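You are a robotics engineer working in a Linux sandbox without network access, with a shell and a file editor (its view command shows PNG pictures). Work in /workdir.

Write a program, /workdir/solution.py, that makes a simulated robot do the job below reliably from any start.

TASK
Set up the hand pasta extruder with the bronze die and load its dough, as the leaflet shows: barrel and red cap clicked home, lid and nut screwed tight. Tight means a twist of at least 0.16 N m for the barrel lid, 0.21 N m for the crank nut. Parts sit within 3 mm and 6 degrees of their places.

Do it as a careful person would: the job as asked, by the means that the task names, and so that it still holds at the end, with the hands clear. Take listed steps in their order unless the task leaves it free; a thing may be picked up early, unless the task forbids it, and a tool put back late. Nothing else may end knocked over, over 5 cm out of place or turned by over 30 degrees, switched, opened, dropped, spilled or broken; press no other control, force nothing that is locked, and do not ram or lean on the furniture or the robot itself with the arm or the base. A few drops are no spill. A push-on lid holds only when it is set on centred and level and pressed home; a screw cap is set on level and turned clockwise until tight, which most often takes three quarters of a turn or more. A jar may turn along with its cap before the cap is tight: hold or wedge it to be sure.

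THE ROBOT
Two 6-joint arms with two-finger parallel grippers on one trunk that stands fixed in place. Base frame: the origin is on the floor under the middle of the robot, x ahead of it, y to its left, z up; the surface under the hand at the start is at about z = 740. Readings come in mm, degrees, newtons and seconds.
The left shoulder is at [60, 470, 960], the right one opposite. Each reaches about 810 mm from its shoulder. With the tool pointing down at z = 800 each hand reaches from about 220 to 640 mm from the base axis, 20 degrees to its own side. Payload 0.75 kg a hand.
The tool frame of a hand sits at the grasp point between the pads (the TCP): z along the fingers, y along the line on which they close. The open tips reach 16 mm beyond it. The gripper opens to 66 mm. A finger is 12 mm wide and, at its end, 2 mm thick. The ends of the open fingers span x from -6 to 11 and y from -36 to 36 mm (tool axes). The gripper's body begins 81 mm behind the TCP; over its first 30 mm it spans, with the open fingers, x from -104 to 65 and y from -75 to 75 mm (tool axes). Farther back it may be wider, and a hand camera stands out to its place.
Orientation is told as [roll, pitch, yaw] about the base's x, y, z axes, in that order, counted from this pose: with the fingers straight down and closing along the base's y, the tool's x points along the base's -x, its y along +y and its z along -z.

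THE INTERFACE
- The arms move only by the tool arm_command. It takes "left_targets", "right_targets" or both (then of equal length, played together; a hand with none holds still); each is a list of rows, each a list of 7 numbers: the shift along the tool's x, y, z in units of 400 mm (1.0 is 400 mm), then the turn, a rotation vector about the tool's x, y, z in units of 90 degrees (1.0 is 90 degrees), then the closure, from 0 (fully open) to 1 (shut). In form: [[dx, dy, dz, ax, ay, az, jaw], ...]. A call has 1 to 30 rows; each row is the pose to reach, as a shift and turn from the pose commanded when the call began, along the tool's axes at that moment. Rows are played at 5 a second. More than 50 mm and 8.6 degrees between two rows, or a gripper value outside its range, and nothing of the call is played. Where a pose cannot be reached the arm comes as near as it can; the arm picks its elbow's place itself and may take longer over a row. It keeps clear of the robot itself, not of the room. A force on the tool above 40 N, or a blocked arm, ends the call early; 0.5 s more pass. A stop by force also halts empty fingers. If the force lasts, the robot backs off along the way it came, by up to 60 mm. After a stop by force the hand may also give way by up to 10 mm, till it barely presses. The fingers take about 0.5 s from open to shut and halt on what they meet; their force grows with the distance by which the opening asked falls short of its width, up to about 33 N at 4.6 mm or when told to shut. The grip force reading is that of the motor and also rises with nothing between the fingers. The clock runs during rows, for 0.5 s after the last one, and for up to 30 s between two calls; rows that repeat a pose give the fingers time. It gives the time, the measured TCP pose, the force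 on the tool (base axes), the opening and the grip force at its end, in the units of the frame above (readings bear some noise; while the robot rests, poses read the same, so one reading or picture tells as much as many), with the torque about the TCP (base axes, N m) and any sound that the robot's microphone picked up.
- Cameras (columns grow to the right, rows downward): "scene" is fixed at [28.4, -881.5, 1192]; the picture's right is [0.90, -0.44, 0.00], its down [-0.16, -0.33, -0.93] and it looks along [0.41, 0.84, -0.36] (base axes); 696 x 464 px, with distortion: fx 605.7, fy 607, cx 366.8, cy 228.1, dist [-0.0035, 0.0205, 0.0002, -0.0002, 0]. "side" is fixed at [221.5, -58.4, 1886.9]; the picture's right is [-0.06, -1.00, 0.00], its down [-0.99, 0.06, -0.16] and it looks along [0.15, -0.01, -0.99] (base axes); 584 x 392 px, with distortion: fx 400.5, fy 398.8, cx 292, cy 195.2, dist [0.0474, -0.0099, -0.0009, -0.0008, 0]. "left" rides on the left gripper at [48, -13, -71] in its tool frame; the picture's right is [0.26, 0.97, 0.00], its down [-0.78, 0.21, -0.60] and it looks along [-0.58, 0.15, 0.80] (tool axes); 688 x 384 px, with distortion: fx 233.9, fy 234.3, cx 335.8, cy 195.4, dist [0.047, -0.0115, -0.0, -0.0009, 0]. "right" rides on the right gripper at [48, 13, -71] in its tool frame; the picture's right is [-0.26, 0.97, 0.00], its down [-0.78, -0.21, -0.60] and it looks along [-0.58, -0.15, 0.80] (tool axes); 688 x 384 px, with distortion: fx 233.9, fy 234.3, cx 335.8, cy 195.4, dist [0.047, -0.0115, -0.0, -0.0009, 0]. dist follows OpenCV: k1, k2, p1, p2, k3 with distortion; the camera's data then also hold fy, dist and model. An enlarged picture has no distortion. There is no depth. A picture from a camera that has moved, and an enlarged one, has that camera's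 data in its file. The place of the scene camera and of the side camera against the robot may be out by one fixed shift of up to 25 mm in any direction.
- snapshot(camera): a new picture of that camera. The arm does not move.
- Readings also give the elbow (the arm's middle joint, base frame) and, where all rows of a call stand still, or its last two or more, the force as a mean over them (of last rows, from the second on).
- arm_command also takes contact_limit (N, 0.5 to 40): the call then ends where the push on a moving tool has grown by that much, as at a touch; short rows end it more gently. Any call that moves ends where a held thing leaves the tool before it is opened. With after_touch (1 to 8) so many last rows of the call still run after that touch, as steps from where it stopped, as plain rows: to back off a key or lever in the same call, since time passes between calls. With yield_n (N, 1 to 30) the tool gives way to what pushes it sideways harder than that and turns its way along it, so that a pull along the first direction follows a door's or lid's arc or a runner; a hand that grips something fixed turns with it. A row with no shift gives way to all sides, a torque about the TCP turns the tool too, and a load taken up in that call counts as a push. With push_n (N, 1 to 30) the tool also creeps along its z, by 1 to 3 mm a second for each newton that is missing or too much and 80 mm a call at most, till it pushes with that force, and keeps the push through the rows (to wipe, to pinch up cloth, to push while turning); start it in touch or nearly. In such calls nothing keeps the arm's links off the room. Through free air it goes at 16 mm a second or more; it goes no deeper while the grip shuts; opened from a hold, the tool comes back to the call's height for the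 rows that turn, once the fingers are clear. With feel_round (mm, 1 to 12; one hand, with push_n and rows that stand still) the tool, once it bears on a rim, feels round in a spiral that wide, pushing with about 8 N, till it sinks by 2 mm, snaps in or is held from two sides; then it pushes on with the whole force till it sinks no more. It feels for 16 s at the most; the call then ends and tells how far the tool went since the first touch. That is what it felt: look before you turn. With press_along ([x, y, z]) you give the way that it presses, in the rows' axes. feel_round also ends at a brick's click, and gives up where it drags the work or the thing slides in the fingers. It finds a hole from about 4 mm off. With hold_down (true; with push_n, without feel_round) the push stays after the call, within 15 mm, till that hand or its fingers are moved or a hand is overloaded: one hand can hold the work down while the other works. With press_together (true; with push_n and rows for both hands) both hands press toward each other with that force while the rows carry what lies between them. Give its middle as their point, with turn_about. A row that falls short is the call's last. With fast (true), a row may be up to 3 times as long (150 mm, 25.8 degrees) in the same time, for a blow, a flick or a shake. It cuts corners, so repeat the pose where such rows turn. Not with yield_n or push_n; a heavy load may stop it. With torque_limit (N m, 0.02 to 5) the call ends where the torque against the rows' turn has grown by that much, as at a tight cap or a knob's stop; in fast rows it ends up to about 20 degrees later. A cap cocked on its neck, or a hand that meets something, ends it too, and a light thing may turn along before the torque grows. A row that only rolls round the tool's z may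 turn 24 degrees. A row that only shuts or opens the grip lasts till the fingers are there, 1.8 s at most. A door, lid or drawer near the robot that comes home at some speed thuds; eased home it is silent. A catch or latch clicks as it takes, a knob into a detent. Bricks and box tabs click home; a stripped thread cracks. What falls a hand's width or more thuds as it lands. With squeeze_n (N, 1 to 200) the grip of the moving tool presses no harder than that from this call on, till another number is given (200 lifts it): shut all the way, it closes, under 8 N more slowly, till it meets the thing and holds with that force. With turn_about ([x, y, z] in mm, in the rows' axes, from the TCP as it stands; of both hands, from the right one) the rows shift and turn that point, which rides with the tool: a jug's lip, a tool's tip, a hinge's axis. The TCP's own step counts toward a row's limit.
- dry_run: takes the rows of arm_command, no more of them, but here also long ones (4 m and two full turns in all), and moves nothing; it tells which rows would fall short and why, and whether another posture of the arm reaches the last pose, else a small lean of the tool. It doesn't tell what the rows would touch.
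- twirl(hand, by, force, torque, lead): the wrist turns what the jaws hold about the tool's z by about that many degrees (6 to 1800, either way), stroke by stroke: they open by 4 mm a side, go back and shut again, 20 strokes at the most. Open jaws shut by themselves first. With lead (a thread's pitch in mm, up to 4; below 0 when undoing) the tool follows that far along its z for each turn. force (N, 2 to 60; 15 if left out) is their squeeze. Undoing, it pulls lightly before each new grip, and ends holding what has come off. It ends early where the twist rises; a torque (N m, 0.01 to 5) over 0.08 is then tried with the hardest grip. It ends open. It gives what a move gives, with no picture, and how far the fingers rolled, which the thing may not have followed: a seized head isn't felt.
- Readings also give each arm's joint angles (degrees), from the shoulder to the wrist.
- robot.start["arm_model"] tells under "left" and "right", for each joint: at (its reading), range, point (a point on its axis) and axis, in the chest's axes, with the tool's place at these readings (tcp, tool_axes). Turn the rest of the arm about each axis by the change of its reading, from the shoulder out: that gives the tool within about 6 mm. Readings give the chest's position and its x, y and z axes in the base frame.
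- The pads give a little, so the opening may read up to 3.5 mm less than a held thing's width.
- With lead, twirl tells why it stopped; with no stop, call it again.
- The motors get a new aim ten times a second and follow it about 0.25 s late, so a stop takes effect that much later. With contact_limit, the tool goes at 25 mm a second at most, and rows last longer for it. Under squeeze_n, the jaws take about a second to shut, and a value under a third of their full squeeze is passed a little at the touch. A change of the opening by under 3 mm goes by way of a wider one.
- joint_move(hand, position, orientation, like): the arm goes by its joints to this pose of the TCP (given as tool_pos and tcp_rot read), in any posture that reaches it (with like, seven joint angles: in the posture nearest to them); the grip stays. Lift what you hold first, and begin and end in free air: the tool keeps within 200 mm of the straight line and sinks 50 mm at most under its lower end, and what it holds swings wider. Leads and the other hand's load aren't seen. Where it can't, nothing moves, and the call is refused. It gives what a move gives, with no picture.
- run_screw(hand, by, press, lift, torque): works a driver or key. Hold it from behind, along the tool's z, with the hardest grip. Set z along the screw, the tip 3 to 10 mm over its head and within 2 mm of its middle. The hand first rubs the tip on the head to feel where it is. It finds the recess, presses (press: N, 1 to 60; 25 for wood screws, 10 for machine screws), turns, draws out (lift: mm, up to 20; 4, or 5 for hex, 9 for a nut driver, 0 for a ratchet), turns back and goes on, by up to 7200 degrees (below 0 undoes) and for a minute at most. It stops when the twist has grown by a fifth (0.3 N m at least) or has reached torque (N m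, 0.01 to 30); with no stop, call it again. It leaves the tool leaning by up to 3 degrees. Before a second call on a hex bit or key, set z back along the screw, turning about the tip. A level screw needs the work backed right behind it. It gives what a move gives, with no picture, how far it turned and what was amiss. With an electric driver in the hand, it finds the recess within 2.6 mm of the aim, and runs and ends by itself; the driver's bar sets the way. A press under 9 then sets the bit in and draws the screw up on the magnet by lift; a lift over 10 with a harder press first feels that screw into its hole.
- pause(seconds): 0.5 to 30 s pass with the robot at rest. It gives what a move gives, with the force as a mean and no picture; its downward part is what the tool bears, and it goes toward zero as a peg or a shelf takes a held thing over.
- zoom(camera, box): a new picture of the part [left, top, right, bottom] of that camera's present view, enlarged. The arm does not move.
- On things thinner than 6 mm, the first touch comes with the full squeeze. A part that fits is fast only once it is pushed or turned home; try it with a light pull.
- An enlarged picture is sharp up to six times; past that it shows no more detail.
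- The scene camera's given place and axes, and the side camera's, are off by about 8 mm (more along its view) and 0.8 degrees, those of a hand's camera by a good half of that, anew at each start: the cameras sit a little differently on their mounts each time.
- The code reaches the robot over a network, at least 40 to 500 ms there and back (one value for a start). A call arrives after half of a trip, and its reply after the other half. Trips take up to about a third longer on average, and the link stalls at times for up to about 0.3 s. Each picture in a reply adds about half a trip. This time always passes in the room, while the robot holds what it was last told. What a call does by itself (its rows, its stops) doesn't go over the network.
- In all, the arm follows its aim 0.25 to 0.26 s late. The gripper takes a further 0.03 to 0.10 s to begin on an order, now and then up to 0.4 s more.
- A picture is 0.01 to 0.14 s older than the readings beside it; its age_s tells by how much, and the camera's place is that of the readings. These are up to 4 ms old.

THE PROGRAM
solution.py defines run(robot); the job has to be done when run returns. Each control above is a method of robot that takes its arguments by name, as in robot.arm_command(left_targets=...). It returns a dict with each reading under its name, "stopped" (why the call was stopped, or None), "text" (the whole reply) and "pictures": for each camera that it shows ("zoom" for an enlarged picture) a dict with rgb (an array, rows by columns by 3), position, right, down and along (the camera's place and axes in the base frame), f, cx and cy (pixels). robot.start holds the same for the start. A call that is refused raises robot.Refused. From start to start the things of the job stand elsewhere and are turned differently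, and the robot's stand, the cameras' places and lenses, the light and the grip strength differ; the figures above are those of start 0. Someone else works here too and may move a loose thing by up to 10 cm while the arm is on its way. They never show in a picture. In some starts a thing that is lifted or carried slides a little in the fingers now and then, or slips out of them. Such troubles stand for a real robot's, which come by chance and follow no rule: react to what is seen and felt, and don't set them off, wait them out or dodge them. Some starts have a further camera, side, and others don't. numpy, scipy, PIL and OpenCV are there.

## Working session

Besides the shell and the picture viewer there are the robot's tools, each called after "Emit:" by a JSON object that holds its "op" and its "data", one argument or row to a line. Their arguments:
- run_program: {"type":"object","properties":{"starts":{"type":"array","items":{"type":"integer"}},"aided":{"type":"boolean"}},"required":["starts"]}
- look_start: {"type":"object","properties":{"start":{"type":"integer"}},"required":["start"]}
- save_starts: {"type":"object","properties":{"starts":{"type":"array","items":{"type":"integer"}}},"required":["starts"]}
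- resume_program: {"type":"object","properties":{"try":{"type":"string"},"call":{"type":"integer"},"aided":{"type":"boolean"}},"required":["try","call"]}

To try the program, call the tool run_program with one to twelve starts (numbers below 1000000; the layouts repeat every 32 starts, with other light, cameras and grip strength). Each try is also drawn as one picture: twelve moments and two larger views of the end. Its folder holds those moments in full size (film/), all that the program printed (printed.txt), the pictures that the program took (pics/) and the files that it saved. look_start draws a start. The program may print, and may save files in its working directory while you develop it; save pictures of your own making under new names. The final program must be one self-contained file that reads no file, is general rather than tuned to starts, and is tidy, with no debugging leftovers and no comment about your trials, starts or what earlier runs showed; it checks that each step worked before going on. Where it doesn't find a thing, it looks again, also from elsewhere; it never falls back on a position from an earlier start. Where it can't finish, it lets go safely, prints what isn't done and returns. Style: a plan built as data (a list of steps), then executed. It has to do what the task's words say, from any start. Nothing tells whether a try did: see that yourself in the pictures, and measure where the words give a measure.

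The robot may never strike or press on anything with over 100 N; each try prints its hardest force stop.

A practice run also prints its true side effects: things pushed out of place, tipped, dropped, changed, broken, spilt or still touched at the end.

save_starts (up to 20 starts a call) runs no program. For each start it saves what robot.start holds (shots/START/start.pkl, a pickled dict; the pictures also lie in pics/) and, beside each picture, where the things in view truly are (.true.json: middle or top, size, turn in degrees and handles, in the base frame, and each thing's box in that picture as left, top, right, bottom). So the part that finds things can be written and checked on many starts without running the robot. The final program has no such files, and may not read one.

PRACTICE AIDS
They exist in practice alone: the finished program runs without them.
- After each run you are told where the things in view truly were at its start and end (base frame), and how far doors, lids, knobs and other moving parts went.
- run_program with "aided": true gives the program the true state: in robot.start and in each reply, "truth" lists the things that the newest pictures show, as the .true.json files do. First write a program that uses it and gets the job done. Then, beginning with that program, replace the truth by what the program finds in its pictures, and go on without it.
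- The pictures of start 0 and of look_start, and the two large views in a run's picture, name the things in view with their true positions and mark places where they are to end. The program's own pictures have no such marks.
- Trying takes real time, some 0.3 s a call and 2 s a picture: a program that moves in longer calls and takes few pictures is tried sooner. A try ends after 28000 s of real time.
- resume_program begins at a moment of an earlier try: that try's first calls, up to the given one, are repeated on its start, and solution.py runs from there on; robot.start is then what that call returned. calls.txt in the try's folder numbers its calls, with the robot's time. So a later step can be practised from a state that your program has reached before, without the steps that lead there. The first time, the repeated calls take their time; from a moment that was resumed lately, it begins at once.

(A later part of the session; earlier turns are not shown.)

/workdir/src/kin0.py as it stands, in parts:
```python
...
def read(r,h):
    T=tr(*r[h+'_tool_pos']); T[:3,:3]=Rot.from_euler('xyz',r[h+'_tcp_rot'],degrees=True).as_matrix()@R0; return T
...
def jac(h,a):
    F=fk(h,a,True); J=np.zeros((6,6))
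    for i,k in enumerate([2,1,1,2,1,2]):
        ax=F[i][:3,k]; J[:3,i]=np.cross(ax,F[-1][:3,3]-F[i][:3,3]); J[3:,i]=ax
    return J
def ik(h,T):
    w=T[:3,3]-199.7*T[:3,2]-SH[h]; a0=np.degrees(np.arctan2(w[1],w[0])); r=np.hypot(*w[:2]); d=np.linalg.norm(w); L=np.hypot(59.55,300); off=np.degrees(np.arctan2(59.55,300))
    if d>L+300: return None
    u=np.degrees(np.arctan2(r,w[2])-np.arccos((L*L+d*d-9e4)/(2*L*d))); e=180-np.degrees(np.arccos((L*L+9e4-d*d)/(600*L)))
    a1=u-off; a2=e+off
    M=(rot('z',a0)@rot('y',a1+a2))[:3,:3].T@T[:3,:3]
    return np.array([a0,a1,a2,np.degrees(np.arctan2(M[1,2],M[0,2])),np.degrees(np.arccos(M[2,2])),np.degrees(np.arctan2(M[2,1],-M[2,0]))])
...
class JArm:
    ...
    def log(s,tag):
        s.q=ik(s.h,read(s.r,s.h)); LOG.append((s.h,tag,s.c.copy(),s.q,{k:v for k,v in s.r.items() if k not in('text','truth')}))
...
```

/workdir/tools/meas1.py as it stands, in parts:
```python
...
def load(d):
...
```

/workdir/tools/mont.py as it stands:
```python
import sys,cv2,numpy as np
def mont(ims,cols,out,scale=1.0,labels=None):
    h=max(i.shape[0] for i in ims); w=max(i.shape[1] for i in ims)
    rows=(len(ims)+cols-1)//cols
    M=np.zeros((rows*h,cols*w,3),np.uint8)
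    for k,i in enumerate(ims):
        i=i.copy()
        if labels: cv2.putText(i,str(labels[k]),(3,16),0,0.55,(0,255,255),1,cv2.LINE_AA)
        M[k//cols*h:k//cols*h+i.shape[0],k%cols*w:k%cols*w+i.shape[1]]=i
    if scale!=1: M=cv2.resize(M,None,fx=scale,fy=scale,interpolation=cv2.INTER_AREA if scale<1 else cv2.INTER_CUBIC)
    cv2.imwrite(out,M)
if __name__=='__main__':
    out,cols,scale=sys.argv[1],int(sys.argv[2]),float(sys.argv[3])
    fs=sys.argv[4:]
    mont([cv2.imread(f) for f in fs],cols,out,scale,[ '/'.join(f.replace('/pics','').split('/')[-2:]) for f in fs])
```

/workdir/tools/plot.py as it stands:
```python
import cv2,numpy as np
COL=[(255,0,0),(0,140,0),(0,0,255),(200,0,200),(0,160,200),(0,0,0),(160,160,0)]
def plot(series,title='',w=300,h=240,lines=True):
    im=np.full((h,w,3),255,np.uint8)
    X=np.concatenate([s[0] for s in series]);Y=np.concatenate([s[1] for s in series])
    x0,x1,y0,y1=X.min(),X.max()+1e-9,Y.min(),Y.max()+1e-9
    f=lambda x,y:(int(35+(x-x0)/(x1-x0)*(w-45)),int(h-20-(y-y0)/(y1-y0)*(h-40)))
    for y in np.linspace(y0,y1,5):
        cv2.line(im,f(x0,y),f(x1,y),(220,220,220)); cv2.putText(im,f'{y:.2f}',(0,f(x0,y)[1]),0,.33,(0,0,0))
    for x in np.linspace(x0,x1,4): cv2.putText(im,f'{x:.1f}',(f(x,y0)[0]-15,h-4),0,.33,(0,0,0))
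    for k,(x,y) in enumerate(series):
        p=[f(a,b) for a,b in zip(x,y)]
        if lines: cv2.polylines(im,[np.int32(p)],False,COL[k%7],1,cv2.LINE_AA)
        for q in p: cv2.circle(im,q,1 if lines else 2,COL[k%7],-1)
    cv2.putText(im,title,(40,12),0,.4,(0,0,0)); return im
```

```bash
cd /workdir; cat tools/lib.py tools/pshapes.py; cat tools/params.json | tr -d ' \n'; echo; cat tools/meas6.py; cat src/base0.py src/kin0.py
```

```text
import glob,sys,pickle,json,time,os
sys.path.insert(0,'/workdir/tools')
for _f in sorted(glob.glob('/workdir/src/[0-9][0-9]_*.py')):
    exec(compile(open(_f).read(),_f,'exec'))
from mont import mont
from plot import plot
np.set_printoptions(suppress=True,linewidth=220,precision=2)
def campose(p):
    T=np.eye(4); R=np.c_[p['right'],p['down'],p['along']]; u,_,v=np.linalg.svd(R); T[:3,:3]=u@v; T[:3,3]=p['position']; return T
def overlay(view,bodies,k=1,crop=None,most=900,col=None):
    im=cv2.resize(np.ascontiguousarray(view.rgb[:,:,::-1]),None,fx=k,fy=k,interpolation=cv2.INTER_CUBIC); allp=[]
    for i,b in enumerate(bodies):
        o=Outline(view,b,most)
        if len(o.rows)<1: continue
        o.project(); allp.append(o.pixels)
        for p in (o.pixels+.5)*k-.5: cv2.circle(im,tuple(int(x) for x in np.round(p*16)),8,col or [(0,255,0),(255,0,255),(0,255,255),(255,255,0),(0,0,255)][i%5],-1,cv2.LINE_AA,4)
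    if crop and allp:
        p=allp[0]*k; c=(p.min(0)+p.max(0))/2; r=np.ptp(p,axis=0).max()/2*1.12+4; s=crop/(2*r)
        im=cv2.warpAffine(im,np.array([[s,0,crop/2-s*c[0]],[0,s,crop/2-s*c[1]]]),(crop,crop),flags=cv2.INTER_AREA)
    return im
# parametric shapes, for measuring only
import json,os
P0=dict(
stand=dict(x0=-80,x1=100,y0=-100,y1=112,h=12,pr=3,cx0=58,cx1=92,cy=20,ch=91,cr=3,R=33.5,z0=58,z1=88,ri=25.5,rc=27.5,zc=85.5,rl=21,zl=62,by=15,bz0=66,bz1=87,py=86,p1r=7.5,p1z=50,p2r=4,p2z=82,rx0=-72,rx1=42,ry0=52,ry1=56,rz=16),
pan=dict(a=50,b=65,r=8,h=20,f=3,w=1.2),
wire=dict(hr=8.5,hi=4.4,hh=20,L=135,kr=7.5,kz0=0,kz1=24,ax=22,bx=105,ay=-32,rr=2.6,rz=2),
die=dict(R=24.5,h=7,pr=6,ph=22,c=.6),
funnel=dict(R0=24,z0=9,R1=23.5,z1=11,R2=29.5,h=36,ri=26.5,rj=18),
auger=dict(r=7,h=150,s=5,h2=175,r3=3.5,h3=189,R=19,f0=14,f1=122,pitch=22,phase=0),
crank=dict(hr=11,hh=20,L=86,bz0=15,bz1=20,by=7,bx=95,kr=11,kz=66,kc=3,s=5.6),
pusher=dict(R=16.5,z0=4,z1=42,z2=46,Ro=20,Ri=13,t=6,zc=72,nw=8),
cap=dict(R=8.5,h=16,rt=6.3,zc=13.5),
barrel=dict(r0=24.6,z0=14,rf=31,z1=20,R=25,h=150,ri=20.5,hx=64,hR=21,hz0=28,hz1=105,hi=18,wy=12,wz0=30,wz1=60,wz2=88),
lid=dict(R=29.5,h=18,br=12,bh=30,ri=7.8),
nut=dict(R=14,h=18,rt=11,zc=14.5),
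ball=dict(R=15.3,h=14.5),
)
P={k:dict(v) for k,v in P0.items()}
if os.path.exists('/workdir/tools/params.json'):
    for k,v in json.load(open('/workdir/tools/params.json')).items(): P[k].update({a:b for a,b in v.items() if a in P[k]})
class NS:
    def __init__(s,d): s.__dict__.update(d)
def make(name,d=None):
    p=NS(d or P[name])
    if name=='stand':
        return Shape(rounded_box((p.x0,p.x1),(p.y0,p.y1),(0,p.h),p.pr),rounded_box((p.cx0,p.cx1),(-p.cy,p.cy),(6,p.ch),p.cr),
          Lathe([(p.rl,p.z0),(p.R,p.z0),(p.R,p.z1),(p.rc,p.z1),(p.ri,p.zc),(p.ri,p.zl),(p.rl,p.zl)],crease=25),box((29,60),(-p.by,p.by),(p.bz0,p.bz1)),
          Lathe([(0,p.h),(p.p1r,p.h),(p.p1r,p.p1z),(p.p2r,p.p1z),(p.p2r,p.p2z-1.5),(p.p2r-1.2,p.p2z),(0,p.p2z)],shift(0,p.py)),
          *[box((p.rx0,p.rx1),(s*p.ry0,s*p.ry1),(p.h,p.rz)) for s in (1,-1)])
    if name=='pan':
        return Shape(Lathe([(0,0),*arc(p.r-p.f,p.f,p.f,-90,0),(p.r,p.h),(p.r-p.w,p.h),*arc(p.r-p.w-2,3.5,2,0,-90),(0,1.5)],half=(p.a-p.r,p.b-p.r)))
    if name=='wire':
        pts=[(0,0,p.rz),(p.ax,p.ay,p.rz),(p.bx,p.ay,p.rz),(p.L,0,p.rz)]
        return Shape(Lathe([(p.hi,0),(p.hr,0),(p.hr,p.hh),(p.hi,p.hh)]),Lathe([(0,p.kz0),(p.kr,p.kz0),(p.kr,p.kz1-2),(p.kr-2,p.kz1),(0,p.kz1)],shift(p.L)),*[rod(a,b,p.rr) for a,b in zip(pts,pts[1:])])
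    if name=='die': return Shape(Lathe([(0,0),(p.R-p.c,0),(p.R,p.c),(p.R,p.h-p.c),(p.R-p.c,p.h),(p.pr,p.h),(p.pr,p.ph-1),(p.pr-1,p.ph),(0,p.ph)]))
    if name=='funnel': return Shape(Lathe([(21.6,0),(p.R0,0),(p.R0,p.z0),(p.R1,p.z1),(p.R2,p.h),(p.ri,p.h),(p.rj,10),(21.6,10)],crease=60))
    if name=='auger': return Shape(Lathe([(0,0),(p.r,0),(p.r,p.h),(0,p.h)]),box((-p.s,p.s),(-p.s,p.s),(p.h,p.h2)),Lathe([(0,p.h2),(p.r3,p.h2),(p.r3,p.h3-1),(p.r3-1,p.h3),(0,p.h3)]),Flight(p.R,p.f0,p.f1,p.pitch,p.phase))
    if name=='crank': return Shape(Lathe([(0,0),(p.hr,0),(p.hr,p.hh),(0,p.hh)]),box((8,p.bx),(-p.by,p.by),(p.bz0,p.bz1)),Lathe([(0,p.bz1),(p.kr-1.5,p.bz1),(p.kr,p.bz1+2),(p.kr,p.kz-p.kc),(p.kr-p.kc,p.kz),(0,p.kz)],shift(p.L)))
    if name=='pusher': return Shape(Lathe([(0,0),(p.R,0),(p.R,p.z0),(0,p.z0)]),Lathe([(0,p.z1),(p.R,p.z1),(p.R,p.z2),(0,p.z2)]),box((-15.5,15.5),(-1.5,1.5),(p.z0,p.z1)),box((-1.5,1.5),(-15.5,15.5),(p.z0,p.z1)),box((-p.t,p.t),(-p.nw,p.nw),(p.z2,54)),Lathe([(p.Ri,-p.t),(p.Ro,-p.t),(p.Ro,p.t),(p.Ri,p.t)],shift(z=p.zc)@turn('y',90)))
    if name in('cap','nut'): return Shape(Lathe([(0,0),(p.R,0),(p.R,p.zc),(p.rt,p.h),(0,p.h)],crease=30))
    if name=='barrel': return Shape(Lathe([(p.ri,0),(p.r0,0),(p.r0,p.z0),(p.rf,p.z0),(p.rf,p.z1),(p.R,p.z1),(p.R,p.h),(p.ri,p.h)]),Lathe([(0,p.hz0),(p.hR,p.hz0),(p.hR,p.hz1),(p.hi,p.hz1),(p.hi,p.hz0+3),(0,p.hz0+3)],shift(p.hx)),Hull([(x,s*p.wy,z) for s in(1,-1) for x,z in((22,p.wz0),(47,p.wz0),(22,p.wz1),(47,p.wz2))]))
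    if name=='lid': return Shape(Lathe([(26,0),(p.R,0),(p.R,p.h),(p.br,p.h),(p.br,p.bh),(p.ri,p.bh),(p.ri,13),(26,13)]))
    if name=='ball': return Shape(Lathe([(0,0)]+[(p.R*np.cos(a),p.h+p.h*np.sin(a)) for a in np.radians(np.arange(-75,76,15))]+[(0,2*p.h)]))
NAMES={'small floured pan':'pan','swing wire arm':'wire','bronze rigatoni die':'die','hopper funnel':'funnel','feed auger':'auger','extruder crank':'crank','firm dough ball':'ball','loop pusher':'pusher','post cap':'cap','extruder barrel':'barrel','barrel lid':'lid','crank nut':'nut','steel spaghetti die':'die','extruder stand':'stand'}
{"stand":{"x0":-80,"x1":100,"y0":-100,"y1":112,"h":12.174,"pr":4.503,"cx0":58.035,"cx1":91.68,"cy":19.999,"ch":89.049,"cr":4.177,"R":33.852,"z0":63.219,"z1":88.649,"ri":25.312,"rc":27.327,"zc":86.758,"rl":20.534,"zl":67.318,"by":14.985,"bz0":67.9,"bz1":85.694,"py":87.812,"p1r":7.91,"p1z":49.77,"p2r":3.913,"p2z":81.127,"rx0":-71.384,"rx1":39.012,"ry0":51.884,"ry1":57.873,"rz":16.605},"pan":{"a":49.916,"b":64.848,"r":8.018,"h":19.836,"f":4.122,"w":1.2},"wire":{"hr":8.915,"hi":4.08,"hh":19.569,"L":134.985,"kr":7.324,"kz0":-0.043,"kz1":23.667,"ax":22.891,"bx":103.357,"ay":-30.303,"rr":2.166,"rz":2.229},"die":{"R":24.306,"h":6.998,"pr":6.441,"ph":21.243,"c":0.04},"funnel":{"R0":24.263,"z0":11.878,"R1":25.294,"z1":11.737,"R2":29.577,"h":36.086,"ri":26.315,"rj":17.019},"auger":{"r":6.845,"h":155.41,"s":4.678,"h2":176.028,"r3":2.623,"h3":189.716,"R":19.478,"f0":4,"f1":129,"pitch":25.809,"phase":4.673},"crank":{"hr":10.86,"hh":21.734,"L":85.838,"bz0":15.964,"bz1":21.767,"by":6.17,"bx":95.436,"kr":10.855,"kz":66.231,"kc":3.253,"s":5.6},"pusher":{"R":16.33,"z0":4.133,"z1":39.132,"z2":43.249,"Ro":20.892,"Ri":14.3,"t":5.962,"zc":70.162,"nw":7.75},"cap":{"R":8.458,"h":15.764,"rt":6.556,"zc":13.482},"barrel":{"r0":24.33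,"z0":15.108,"rf":31.122,"z1":20.178,"R":25.049,"h":150.192,"ri":20.235,"hx":64.05,"hR":20.867,"hz0":27.709,"hz1":105.38,"hi":17.287,"wy":12.357,"wz0":23.078,"wz1":61.378,"wz2":86.653},"lid":{"R":29.539,"h":17.172,"br":11.849,"bh":29.357,"ri":7.709},"nut":{"R":14.05,"h":17.645,"rt":11.039,"zc":13.435},"ball":{"R":15.829,"h":15.311}}
__name__='y'; exec(open('/workdir/tools/meas4.py').read())
out=pickle.load(open('tools/calrec.pkl','rb'))
P['finger']=dict(a0=-4,a1=8,yi=0.3,t=2.2,b0=-20,b1=24,yj=2.5,u=22)
_make=make
def make(name,d=None):
    if name!='finger': return _make(name,d)
    p=NS(d or P[name]); return Shape(Hull([(x,y,16) for x in(p.a0,p.a1) for y in(p.yi,p.t)]+[(x,y,-40) for x in(p.b0,p.b1) for y in(p.yj,p.u)]))
LK={}; ims=[]
for d in sorted(glob.glob('runs/008_*')):
    start=pickle.load(open('shots/'+d.split('start')[1]+'/start.pkl','rb'))
    st,D,FI,GG,S=pickle.load(open(d+'/cal.pkl','rb'))
    for h in('left','right'):
        L=LK[d,h]=Linkage(start,h); rec=[o for o in out if o[:2]==(d,h)]
        Q=[L.solve(inv(L.shoulder)@read_pose(o[3],h)) for o in rec]
        for k,(o,q) in enumerate(zip(rec,Q)):
            L.calibrate(q,o[5],o[6]*4)
            if k in(3,6,25): R=np.array([gap(L.tool(q)@L.mount(),o[5]) for o,q in zip(rec,Q)]); print(k,np.sqrt((R**2).mean(0)),end=' ')
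        print(L.errors[6:12])
        for x in FI:
            if x[0]==h and d.endswith('5') and x[1]>10 and h=='right':
                C=Body(None,L.mount()); f=make('finger'); fm=Shape(Hull(f.skin*[1,-1,1]))
                v=View(x[3],C); ims.append(overlay(v,[Body(f,shift(y=x[1]/2)),Body(fm,shift(y=-x[1]/2))]))
pickle.dump({k:v.errors for k,v in LK.items()},open('tools/lk.pkl','wb'))
print(L.lengths,L.bend,L.shoulder[:3,3],L.drawn_mount)
mont(ims,3,'view/a.png',.9)
import numpy as np, cv2, time, pickle
from scipy.spatial.transform import Rotation as Rot
R0=np.diag([-1.,1,-1])
def rpy2R(a): return Rot.from_euler('xyz',a,degrees=True).as_matrix()@R0
def R2rpy(R): return Rot.from_matrix(R@R0.T).as_euler('xyz',degrees=True)
class Arm:
    def __init__(s,robot,h):
        s.robot=robot; s.h=h; s.r=robot.start
        s.cp=np.array(s.r[h+'_tool_pos'],float); s.cR=rpy2R(s.r[h+'_tcp_rot']); s.jaw=0
    def move(s,p=None,R=None,jaw=None,step=40,hold=0,**kw):
        p=s.cp if p is None else np.array(p,float); R=s.cR if R is None else R
        if jaw is not None: s.jaw=jaw
        d=s.cR.T@(p-s.cp); w=Rot.from_matrix(s.cR.T@R).as_rotvec(degrees=True)
        n=int(max(1,np.ceil(np.linalg.norm(d)/step),np.ceil(np.linalg.norm(w)/8)))
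        rows=[list(d*k/n/400)+list(w*k/n/90)+[s.jaw] for k in range(1,n+1)]
        rows+= [rows[-1]]*hold
        s.r=s.robot.arm_command(**{s.h+'_targets':[[float(x) for x in r] for r in rows]},**kw)
        s.cp,s.cR=p,R
        h=s.h
        print('cmd',np.round(p,1),np.round(R2rpy(R),1),'got',s.r[h+'_tool_pos'],s.r[h+'_tcp_rot'],'F',s.r[h+'_contact_force'],'w',s.r[h+'_gripper_width'],s.r['stopped'],list(s.r['pictures']),s.r['clock'])
        return s.r
import numpy as np, cv2, time, pickle
from scipy.spatial.transform import Rotation as Rot
R0=np.diag([-1.,1,-1])
def rot(ax,deg):
    T=np.eye(4); v=np.eye(3)['xyz'.index(ax)]; T[:3,:3]=Rot.from_rotvec(v*deg,degrees=True).as_matrix(); return T
def tr(x,y,z):
    T=np.eye(4); T[:3,3]=x,y,z; return T
def read(r,h):
    T=tr(*r[h+'_tool_pos']); T[:3,:3]=Rot.from_euler('xyz',r[h+'_tcp_rot'],degrees=True).as_matrix()@R0; return T
SH={'left':(60,470,960),'right':(60,-470,960)}
def joints(r,h):
    q=np.array(r[h+'_joint angles'])[[0,1,3,4,5,6]]
    return q*([-1,1,1,-1,1,-1] if h=='left' else 1)
def fk(h,a,all=False):
    F=[tr(*SH[h])@rot('z',a[0])]
    F.append(F[-1]@rot('y',a[1])); F.append(F[-1]@tr(59.55,0,300)@rot('y',a[2])); F.append(F[-1]@tr(0,0,300)@rot('z',a[3]))
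    F.append(F[-1]@rot('y',a[4])); F.append(F[-1]@rot('z',a[5])@tr(0,0,199.7))
    return F if all else F[-1]
def jac(h,a):
    F=fk(h,a,True); J=np.zeros((6,6))
    for i,k in enumerate([2,1,1,2,1,2]):
        ax=F[i][:3,k]; J[:3,i]=np.cross(ax,F[-1][:3,3]-F[i][:3,3]); J[3:,i]=ax
    return J
def ik(h,T):
    w=T[:3,3]-199.7*T[:3,2]-SH[h]; a0=np.degrees(np.arctan2(w[1],w[0])); r=np.hypot(*w[:2]); d=np.linalg.norm(w); L=np.hypot(59.55,300); off=np.degrees(np.arctan2(59.55,300))
    if d>L+300: return None
    u=np.degrees(np.arctan2(r,w[2])-np.arccos((L*L+d*d-9e4)/(2*L*d))); e=180-np.degrees(np.arccos((L*L+9e4-d*d)/(600*L)))
    a1=u-off; a2=e+off
    M=(rot('z',a0)@rot('y',a1+a2))[:3,:3].T@T[:3,:3]
    return np.array([a0,a1,a2,np.degrees(np.arctan2(M[1,2],M[0,2])),np.degrees(np.arccos(M[2,2])),np.degrees(np.arctan2(M[2,1],-M[2,0]))])
def tool(p,az=0,tilt=0,spin=0): return tr(*p)@rot('z',az)@rot('y',180-tilt)@rot('z',spin)
LOG=[]
class Arm:
    def __init__(s,robot,h):
        s.robot=robot; s.h=h; s.r=robot.start; s.C=read(s.r,h); s.jaw=0
    def move(s,T=None,jaw=None,step=40,hold=0,tag='',**kw):
        T=s.C if T is None else T
        if jaw is not None: s.jaw=jaw
        D=np.linalg.inv(s.C)@T; d=D[:3,3]; w=Rot.from_matrix(D[:3,:3]).as_rotvec(degrees=True)
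        n=int(max(1,np.ceil(np.linalg.norm(d)/step),np.ceil(np.linalg.norm(w)/8)))
        rows=[list(d*k/n/400)+list(w*k/n/90)+[s.jaw] for k in range(1,n+1)]
        rows+= [rows[-1]]*hold
        s.r=r=s.robot.arm_command(**{s.h+'_targets':[[float(x) for x in r] for r in rows]},**kw)
        s.C=T; s.show(tag)
    def pause(s,t):
        s.r=s.robot.pause(seconds=t); s.show('pause')
    def show(s,tag):
        h=s.h; r=s.r; M=read(r,h); qc=ik(h,s.C); q=ik(h,M); J=jac(h,q)
        tau=J.T@np.r_[np.array(r[h+'_contact_force'])/1000,r[h+'_torque']]
        LOG.append((h,tag,s.C,{k:v for k,v in r.items() if k not in('text','truth')}))
        np.set_printoptions(suppress=True,linewidth=250)
        print(f"{r['clock']:6.1f}",h[0],tag,np.round(s.C[:3,3],1),'err',np.round(M[:3,3]-s.C[:3,3],1),'dq',np.round(q-qc,2),'tau',np.round(tau,2),'F',r[h+'_contact_force'],r['stopped'] or '')
def jm(robot,h,T):
    e=Rot.from_matrix(T[:3,:3]@R0.T).as_euler('xyz',degrees=True)
    return robot.joint_move(hand=h,position=[float(x) for x in T[:3,3]],orientation=[float(x) for x in e])
class JArm:
    def __init__(s,robot,h): s.robot=robot; s.h=h; s.jaw=0
    def sync(s,T,tag='sync'):
        s.r=jm(s.robot,s.h,T); s.c=ik(s.h,T); s.log(tag)
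    def play(s,Q,tag='',**kw):
        Ci=np.linalg.inv(fk(s.h,s.c)); rows=[]
        for q in Q:
            D=Ci@fk(s.h,q); rows.append([float(x) for x in [*D[:3,3]/400,*Rot.from_matrix(D[:3,:3]).as_rotvec(degrees=True)/90,s.jaw]])
        s.r=s.robot.arm_command(**{s.h+'_targets':rows},**kw); s.c=np.array(Q[-1]); s.log(tag)
    def log(s,tag):
        s.q=ik(s.h,read(s.r,s.h)); LOG.append((s.h,tag,s.c.copy(),s.q,{k:v for k,v in s.r.items() if k not in('text','truth')}))
def proj(c,p):
    d=np.array(p)-c['position']; z=d@c['along']; x=(d@c['right'])/z; y=(d@c['down'])/z; r2=x*x+y*y; k=1+c['dist'][0]*r2+c['dist'][1]*r2*r2
    return c['cx']+c['f']*x*k, c['cy']+c['fy']*y*k, c['f']/z
def zoomon(robot,cam,c,p,rad):
    u,v,s=proj(c,p); H,W=c['rgb'].shape[:2]; r=rad*s
    b=[max(0,u-r),max(0,v-r),min(W,u+r),min(H,v+r)]
    if b[2]-b[0]<5 or b[3]-b[1]<5 or s<0: return None
    return robot.zoom(camera=cam,box=[int(round(x)) for x in b])['pictures']['zoom']
```

View /workdir/view/leafrect.png

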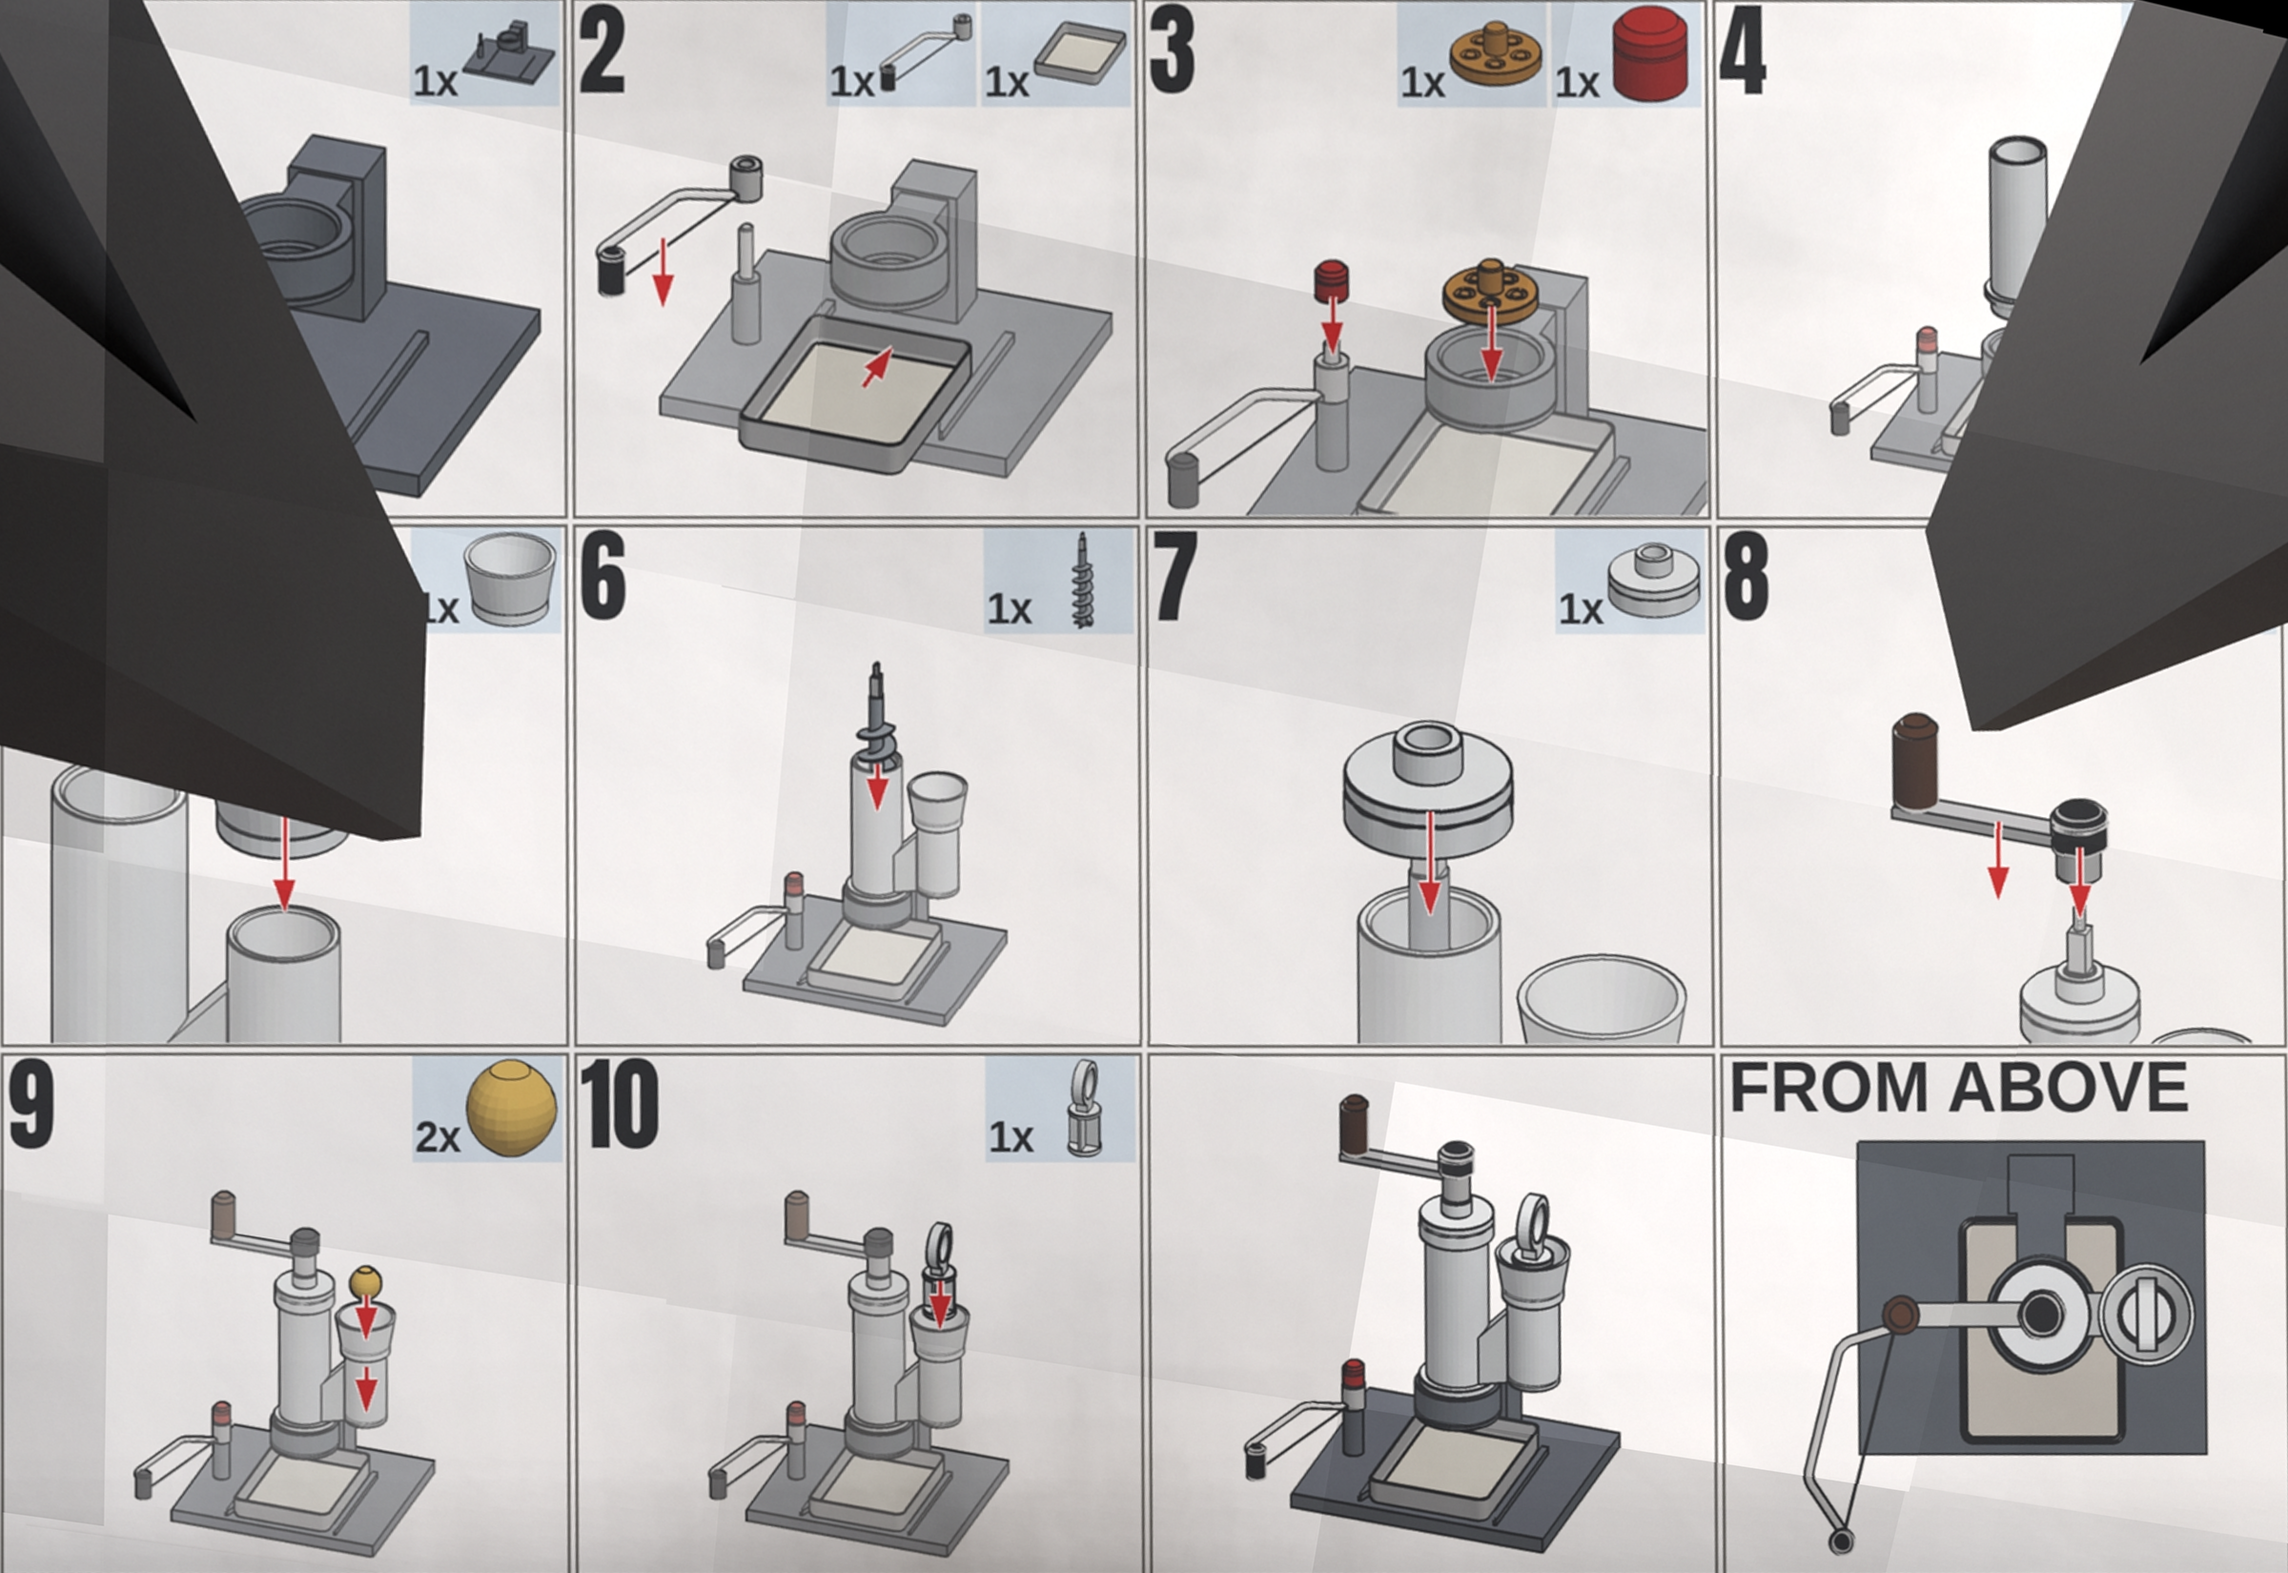

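View /workdir/start0/pics/000_scene.png

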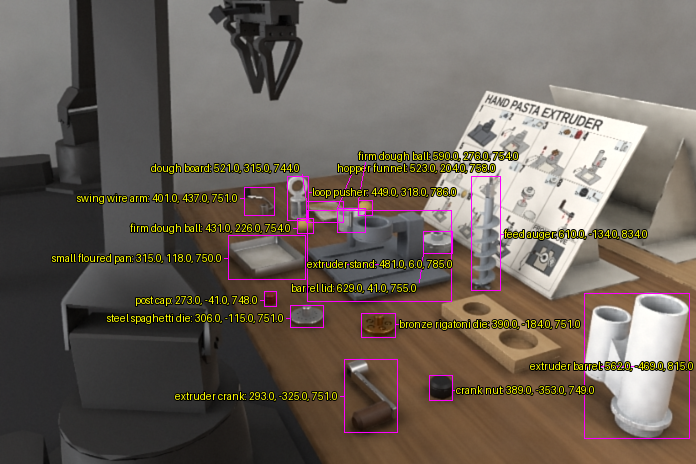

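```bash
cd /workdir; cat solution.py | sed -n '75,200p'; ls runs runs/00[345]*; 
```

```text
def run(robot):
    A={h:JArm(robot,h) for h in('left','right')}
    st=[t for t in robot.start['truth'] if t['name']=='extruder stand'][0]; c=np.array(st['centre'])
    rng=np.random.default_rng(0); D=[]; FI=[]; G=[]; S=[]
    park={'left':tool([300,520,1050],10,0),'right':tool([300,-470,1080],0,0)}
    for h in A: A[h].sync(park[h])
    for cam in('scene','side'): S.append((cam,zoomon(robot,cam,robot.start['pictures'][cam],c,125)))
    def Z(h,b): return robot.zoom(camera=h,box=b)['pictures']['zoom']
    for h,a in A.items():
        p0=robot.start['pictures'][h]; Tc=np.eye(4); Tc[:3]=np.c_[p0['right'],p0['down'],p0['along'],p0['position']]; X=np.linalg.inv(read(robot.start,h))@Tc
        n=0
        while n<26:
            p=np.array([rng.uniform(250,560),c[1]+rng.uniform(-60,330)*(1 if h=='left' else -1),rng.uniform(975,1100)])
            az=np.degrees(np.arctan2(p[1]-SH[h][1],p[0]-60))
            T=tool(p,az+rng.uniform(-60,60),rng.uniform(-25,55),rng.uniform(-40,40)); q=ik(h,T)
            if q is None or q[2]<25 or not 15<q[4]<120 or abs(q[3])>80 or abs(q[5])>130: continue
            C=T@X; l=(np.linalg.inv(C)@np.r_[c,1])[:3]
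            if l[2]<50: continue
            u,v=p0['cx']+p0['f']*l[0]/l[2],p0['cy']+p0['f']*l[1]/l[2]; r=p0['f']*130/l[2]
            if not(150<u<540 and 25<v<110): continue
            try: a.sync(T)
            except robot.Refused as e: print(e); continue
            n+=1; r_=robot.pause(seconds=.5)
            D.append((h,a.c,{k:v for k,v in r_.items() if k not in('text','truth')},Z(h,[int(max(0,u-r)),int(max(0,v-r)),int(min(688,u+r)),int(v+r)])))
        a.sync(tool([430,c[1]+(100 if h=='left' else -100),1000],-25 if h=='left' else 25,45))
        for jaw in(0,.35,.7,1):
            a.jaw=jaw; a.play([a.c]*3)
            FI.append((h,a.r[h+'_gripper_width'],read(a.r,h),Z(h,[0,0,688,384]),Z(h,[235,100,455,220])))
        a.jaw=0; a.play([a.c]*3)
        a.sync(park[h])
    A['left'].sync(tool([350,230,1000],-90,70))
    for sp in(0,90,180,-45):
        A['right'].sync(tool([350,-130,980],sp,0)); r=robot.pause(seconds=.5)
        G.append((read(r,'right'),Z('left',[150,60,550,290]),zoomon(robot,'scene',robot.start['pictures']['scene'],[350,-130,1080],150)))
    pickle.dump((st,D,FI,G,S),open('cal.pkl','wb'))
    for b in ([-20,-20,100,100],[600,300,720,400],[0.5,0.5,100.2,50.7]):
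        try: p=Z('left',b); print(b,p['f'],p['cx'],p['cy'])
        except Exception as e: print(b,e)
runs:
001_start0
003_start5
004_start5
005_start0
006_start15
006_start2
007_start11
007_start17
007_start4
007_start6
008_start12
008_start3
008_start5

runs/003_start5:
calls.txt
film
film.png
pics
printed.txt
solution.py

runs/004_start5:
calls.txt
film
film.png
pics
printed.txt
solution.py

runs/005_start0:
calls.txt
film
film.png
log.pkl
pics
printed.txt
solution.py
```

```bash
cd /workdir; cat > /tmp/a.py <<'E'
exec(open('/workdir/tools/lib.py').read()); exec(open('/workdir/src/kin0.py').read())
LOG=pickle.load(open('runs/005_start0/log.pkl','rb'))
sets={'005':[(h,c,r) for h,tag,c,q,r in LOG]}
for d in sorted(glob.glob('runs/008_*')): sets[d]=[x[:3] for x in pickle.load(open(d+'/cal.pkl','rb'))[1]]
for k,S in sets.items():
  for hh in('left','right'):
    DQ=[];TAU=[];G=[]
    for h,c,r in S:
        if h!=hh: continue
        q=ik(h,read(r,h)); J=jac(h,q); DQ.append(q-c); TAU.append(J.T@np.r_[np.array(r[h+'_contact_force'])/1000,r[h+'_torque']])
    if not DQ: continue
    DQ=np.array(DQ);TAU=np.array(TAU)
    print(k,hh,len(DQ))
    for j in range(6):
        p=np.polyfit(TAU[:,j],DQ[:,j],1); print('  j',j,'deg/Nm %.2f off %.2f res %.2f'%(p[0],p[1],(DQ[:,j]-np.polyval(p,TAU[:,j])).std()),'tau',np.percentile(TAU[:,j],[0,20,80,100]),'dq',np.percentile(DQ[:,j],[0,20,80,100]))
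print(pickle.load(open('shots/0/start.pkl','rb'))['arm_model']['right']['range'])
E
python3 /tmp/a.py; head -c 1500 runs/005_start0/calls.txt
```

```text
1 2.2 s arm_command
2 3.3 s pause
3 4.9 s pause
4 7.4 s pause
5 12.0 s pause
6 12.8 s arm_command
7 13.6 s arm_command
8 14.4 s arm_command
9 15.2 s arm_command
10 16.0 s arm_command
11 16.8 s arm_command
12 17.5 s arm_command
13 18.3 s arm_command
14 19.1 s arm_command
15 20.0 s arm_command
16 20.8 s arm_command
17 21.6 s arm_command
18 22.4 s arm_command
19 23.2 s arm_command
20 23.9 s arm_command
21 24.7 s arm_command
22 25.5 s arm_command
23 26.3 s arm_command
24 27.1 s arm_command
25 27.9 s arm_command
26 28.7 s arm_command
27 29.5 s arm_command
28 30.3 s arm_command
29 31.1 s arm_command
30 31.9 s arm_command
31 32.6 s arm_command
32 33.4 s arm_command
33 34.2 s arm_command
34 35.0 s arm_command
35 35.8 s arm_command
36 36.6 s arm_command
37 37.4 s arm_command
38 38.2 s arm_command
39 39.0 s arm_command
40 39.7 s arm_command
41 40.5 s arm_command
42 41.3 s arm_command
43 42.1 s arm_command
44 42.9 s arm_command
45 43.7 s arm_command
46 44.5 s arm_command
47 45.3 s arm_command
48 47.9 s arm_command
49 49.0 s pause
50 50.6 s pause
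51 53.2 s pause
52 57.8 s pause
53 58.9 s arm_command
54 60.0 s pause
55 61.6 s pause
56 64.2 s pause
57 68.8 s pauseTraceback (most recent call last):
  File "/tmp/a.py", line 3, in <module>
    sets={'005':[(h,c,r) for h,tag,c,q,r in LOG]}
                             ^^^^^^^^^^^
ValueError: not enough values to unpack (expected 5, got 4)
```

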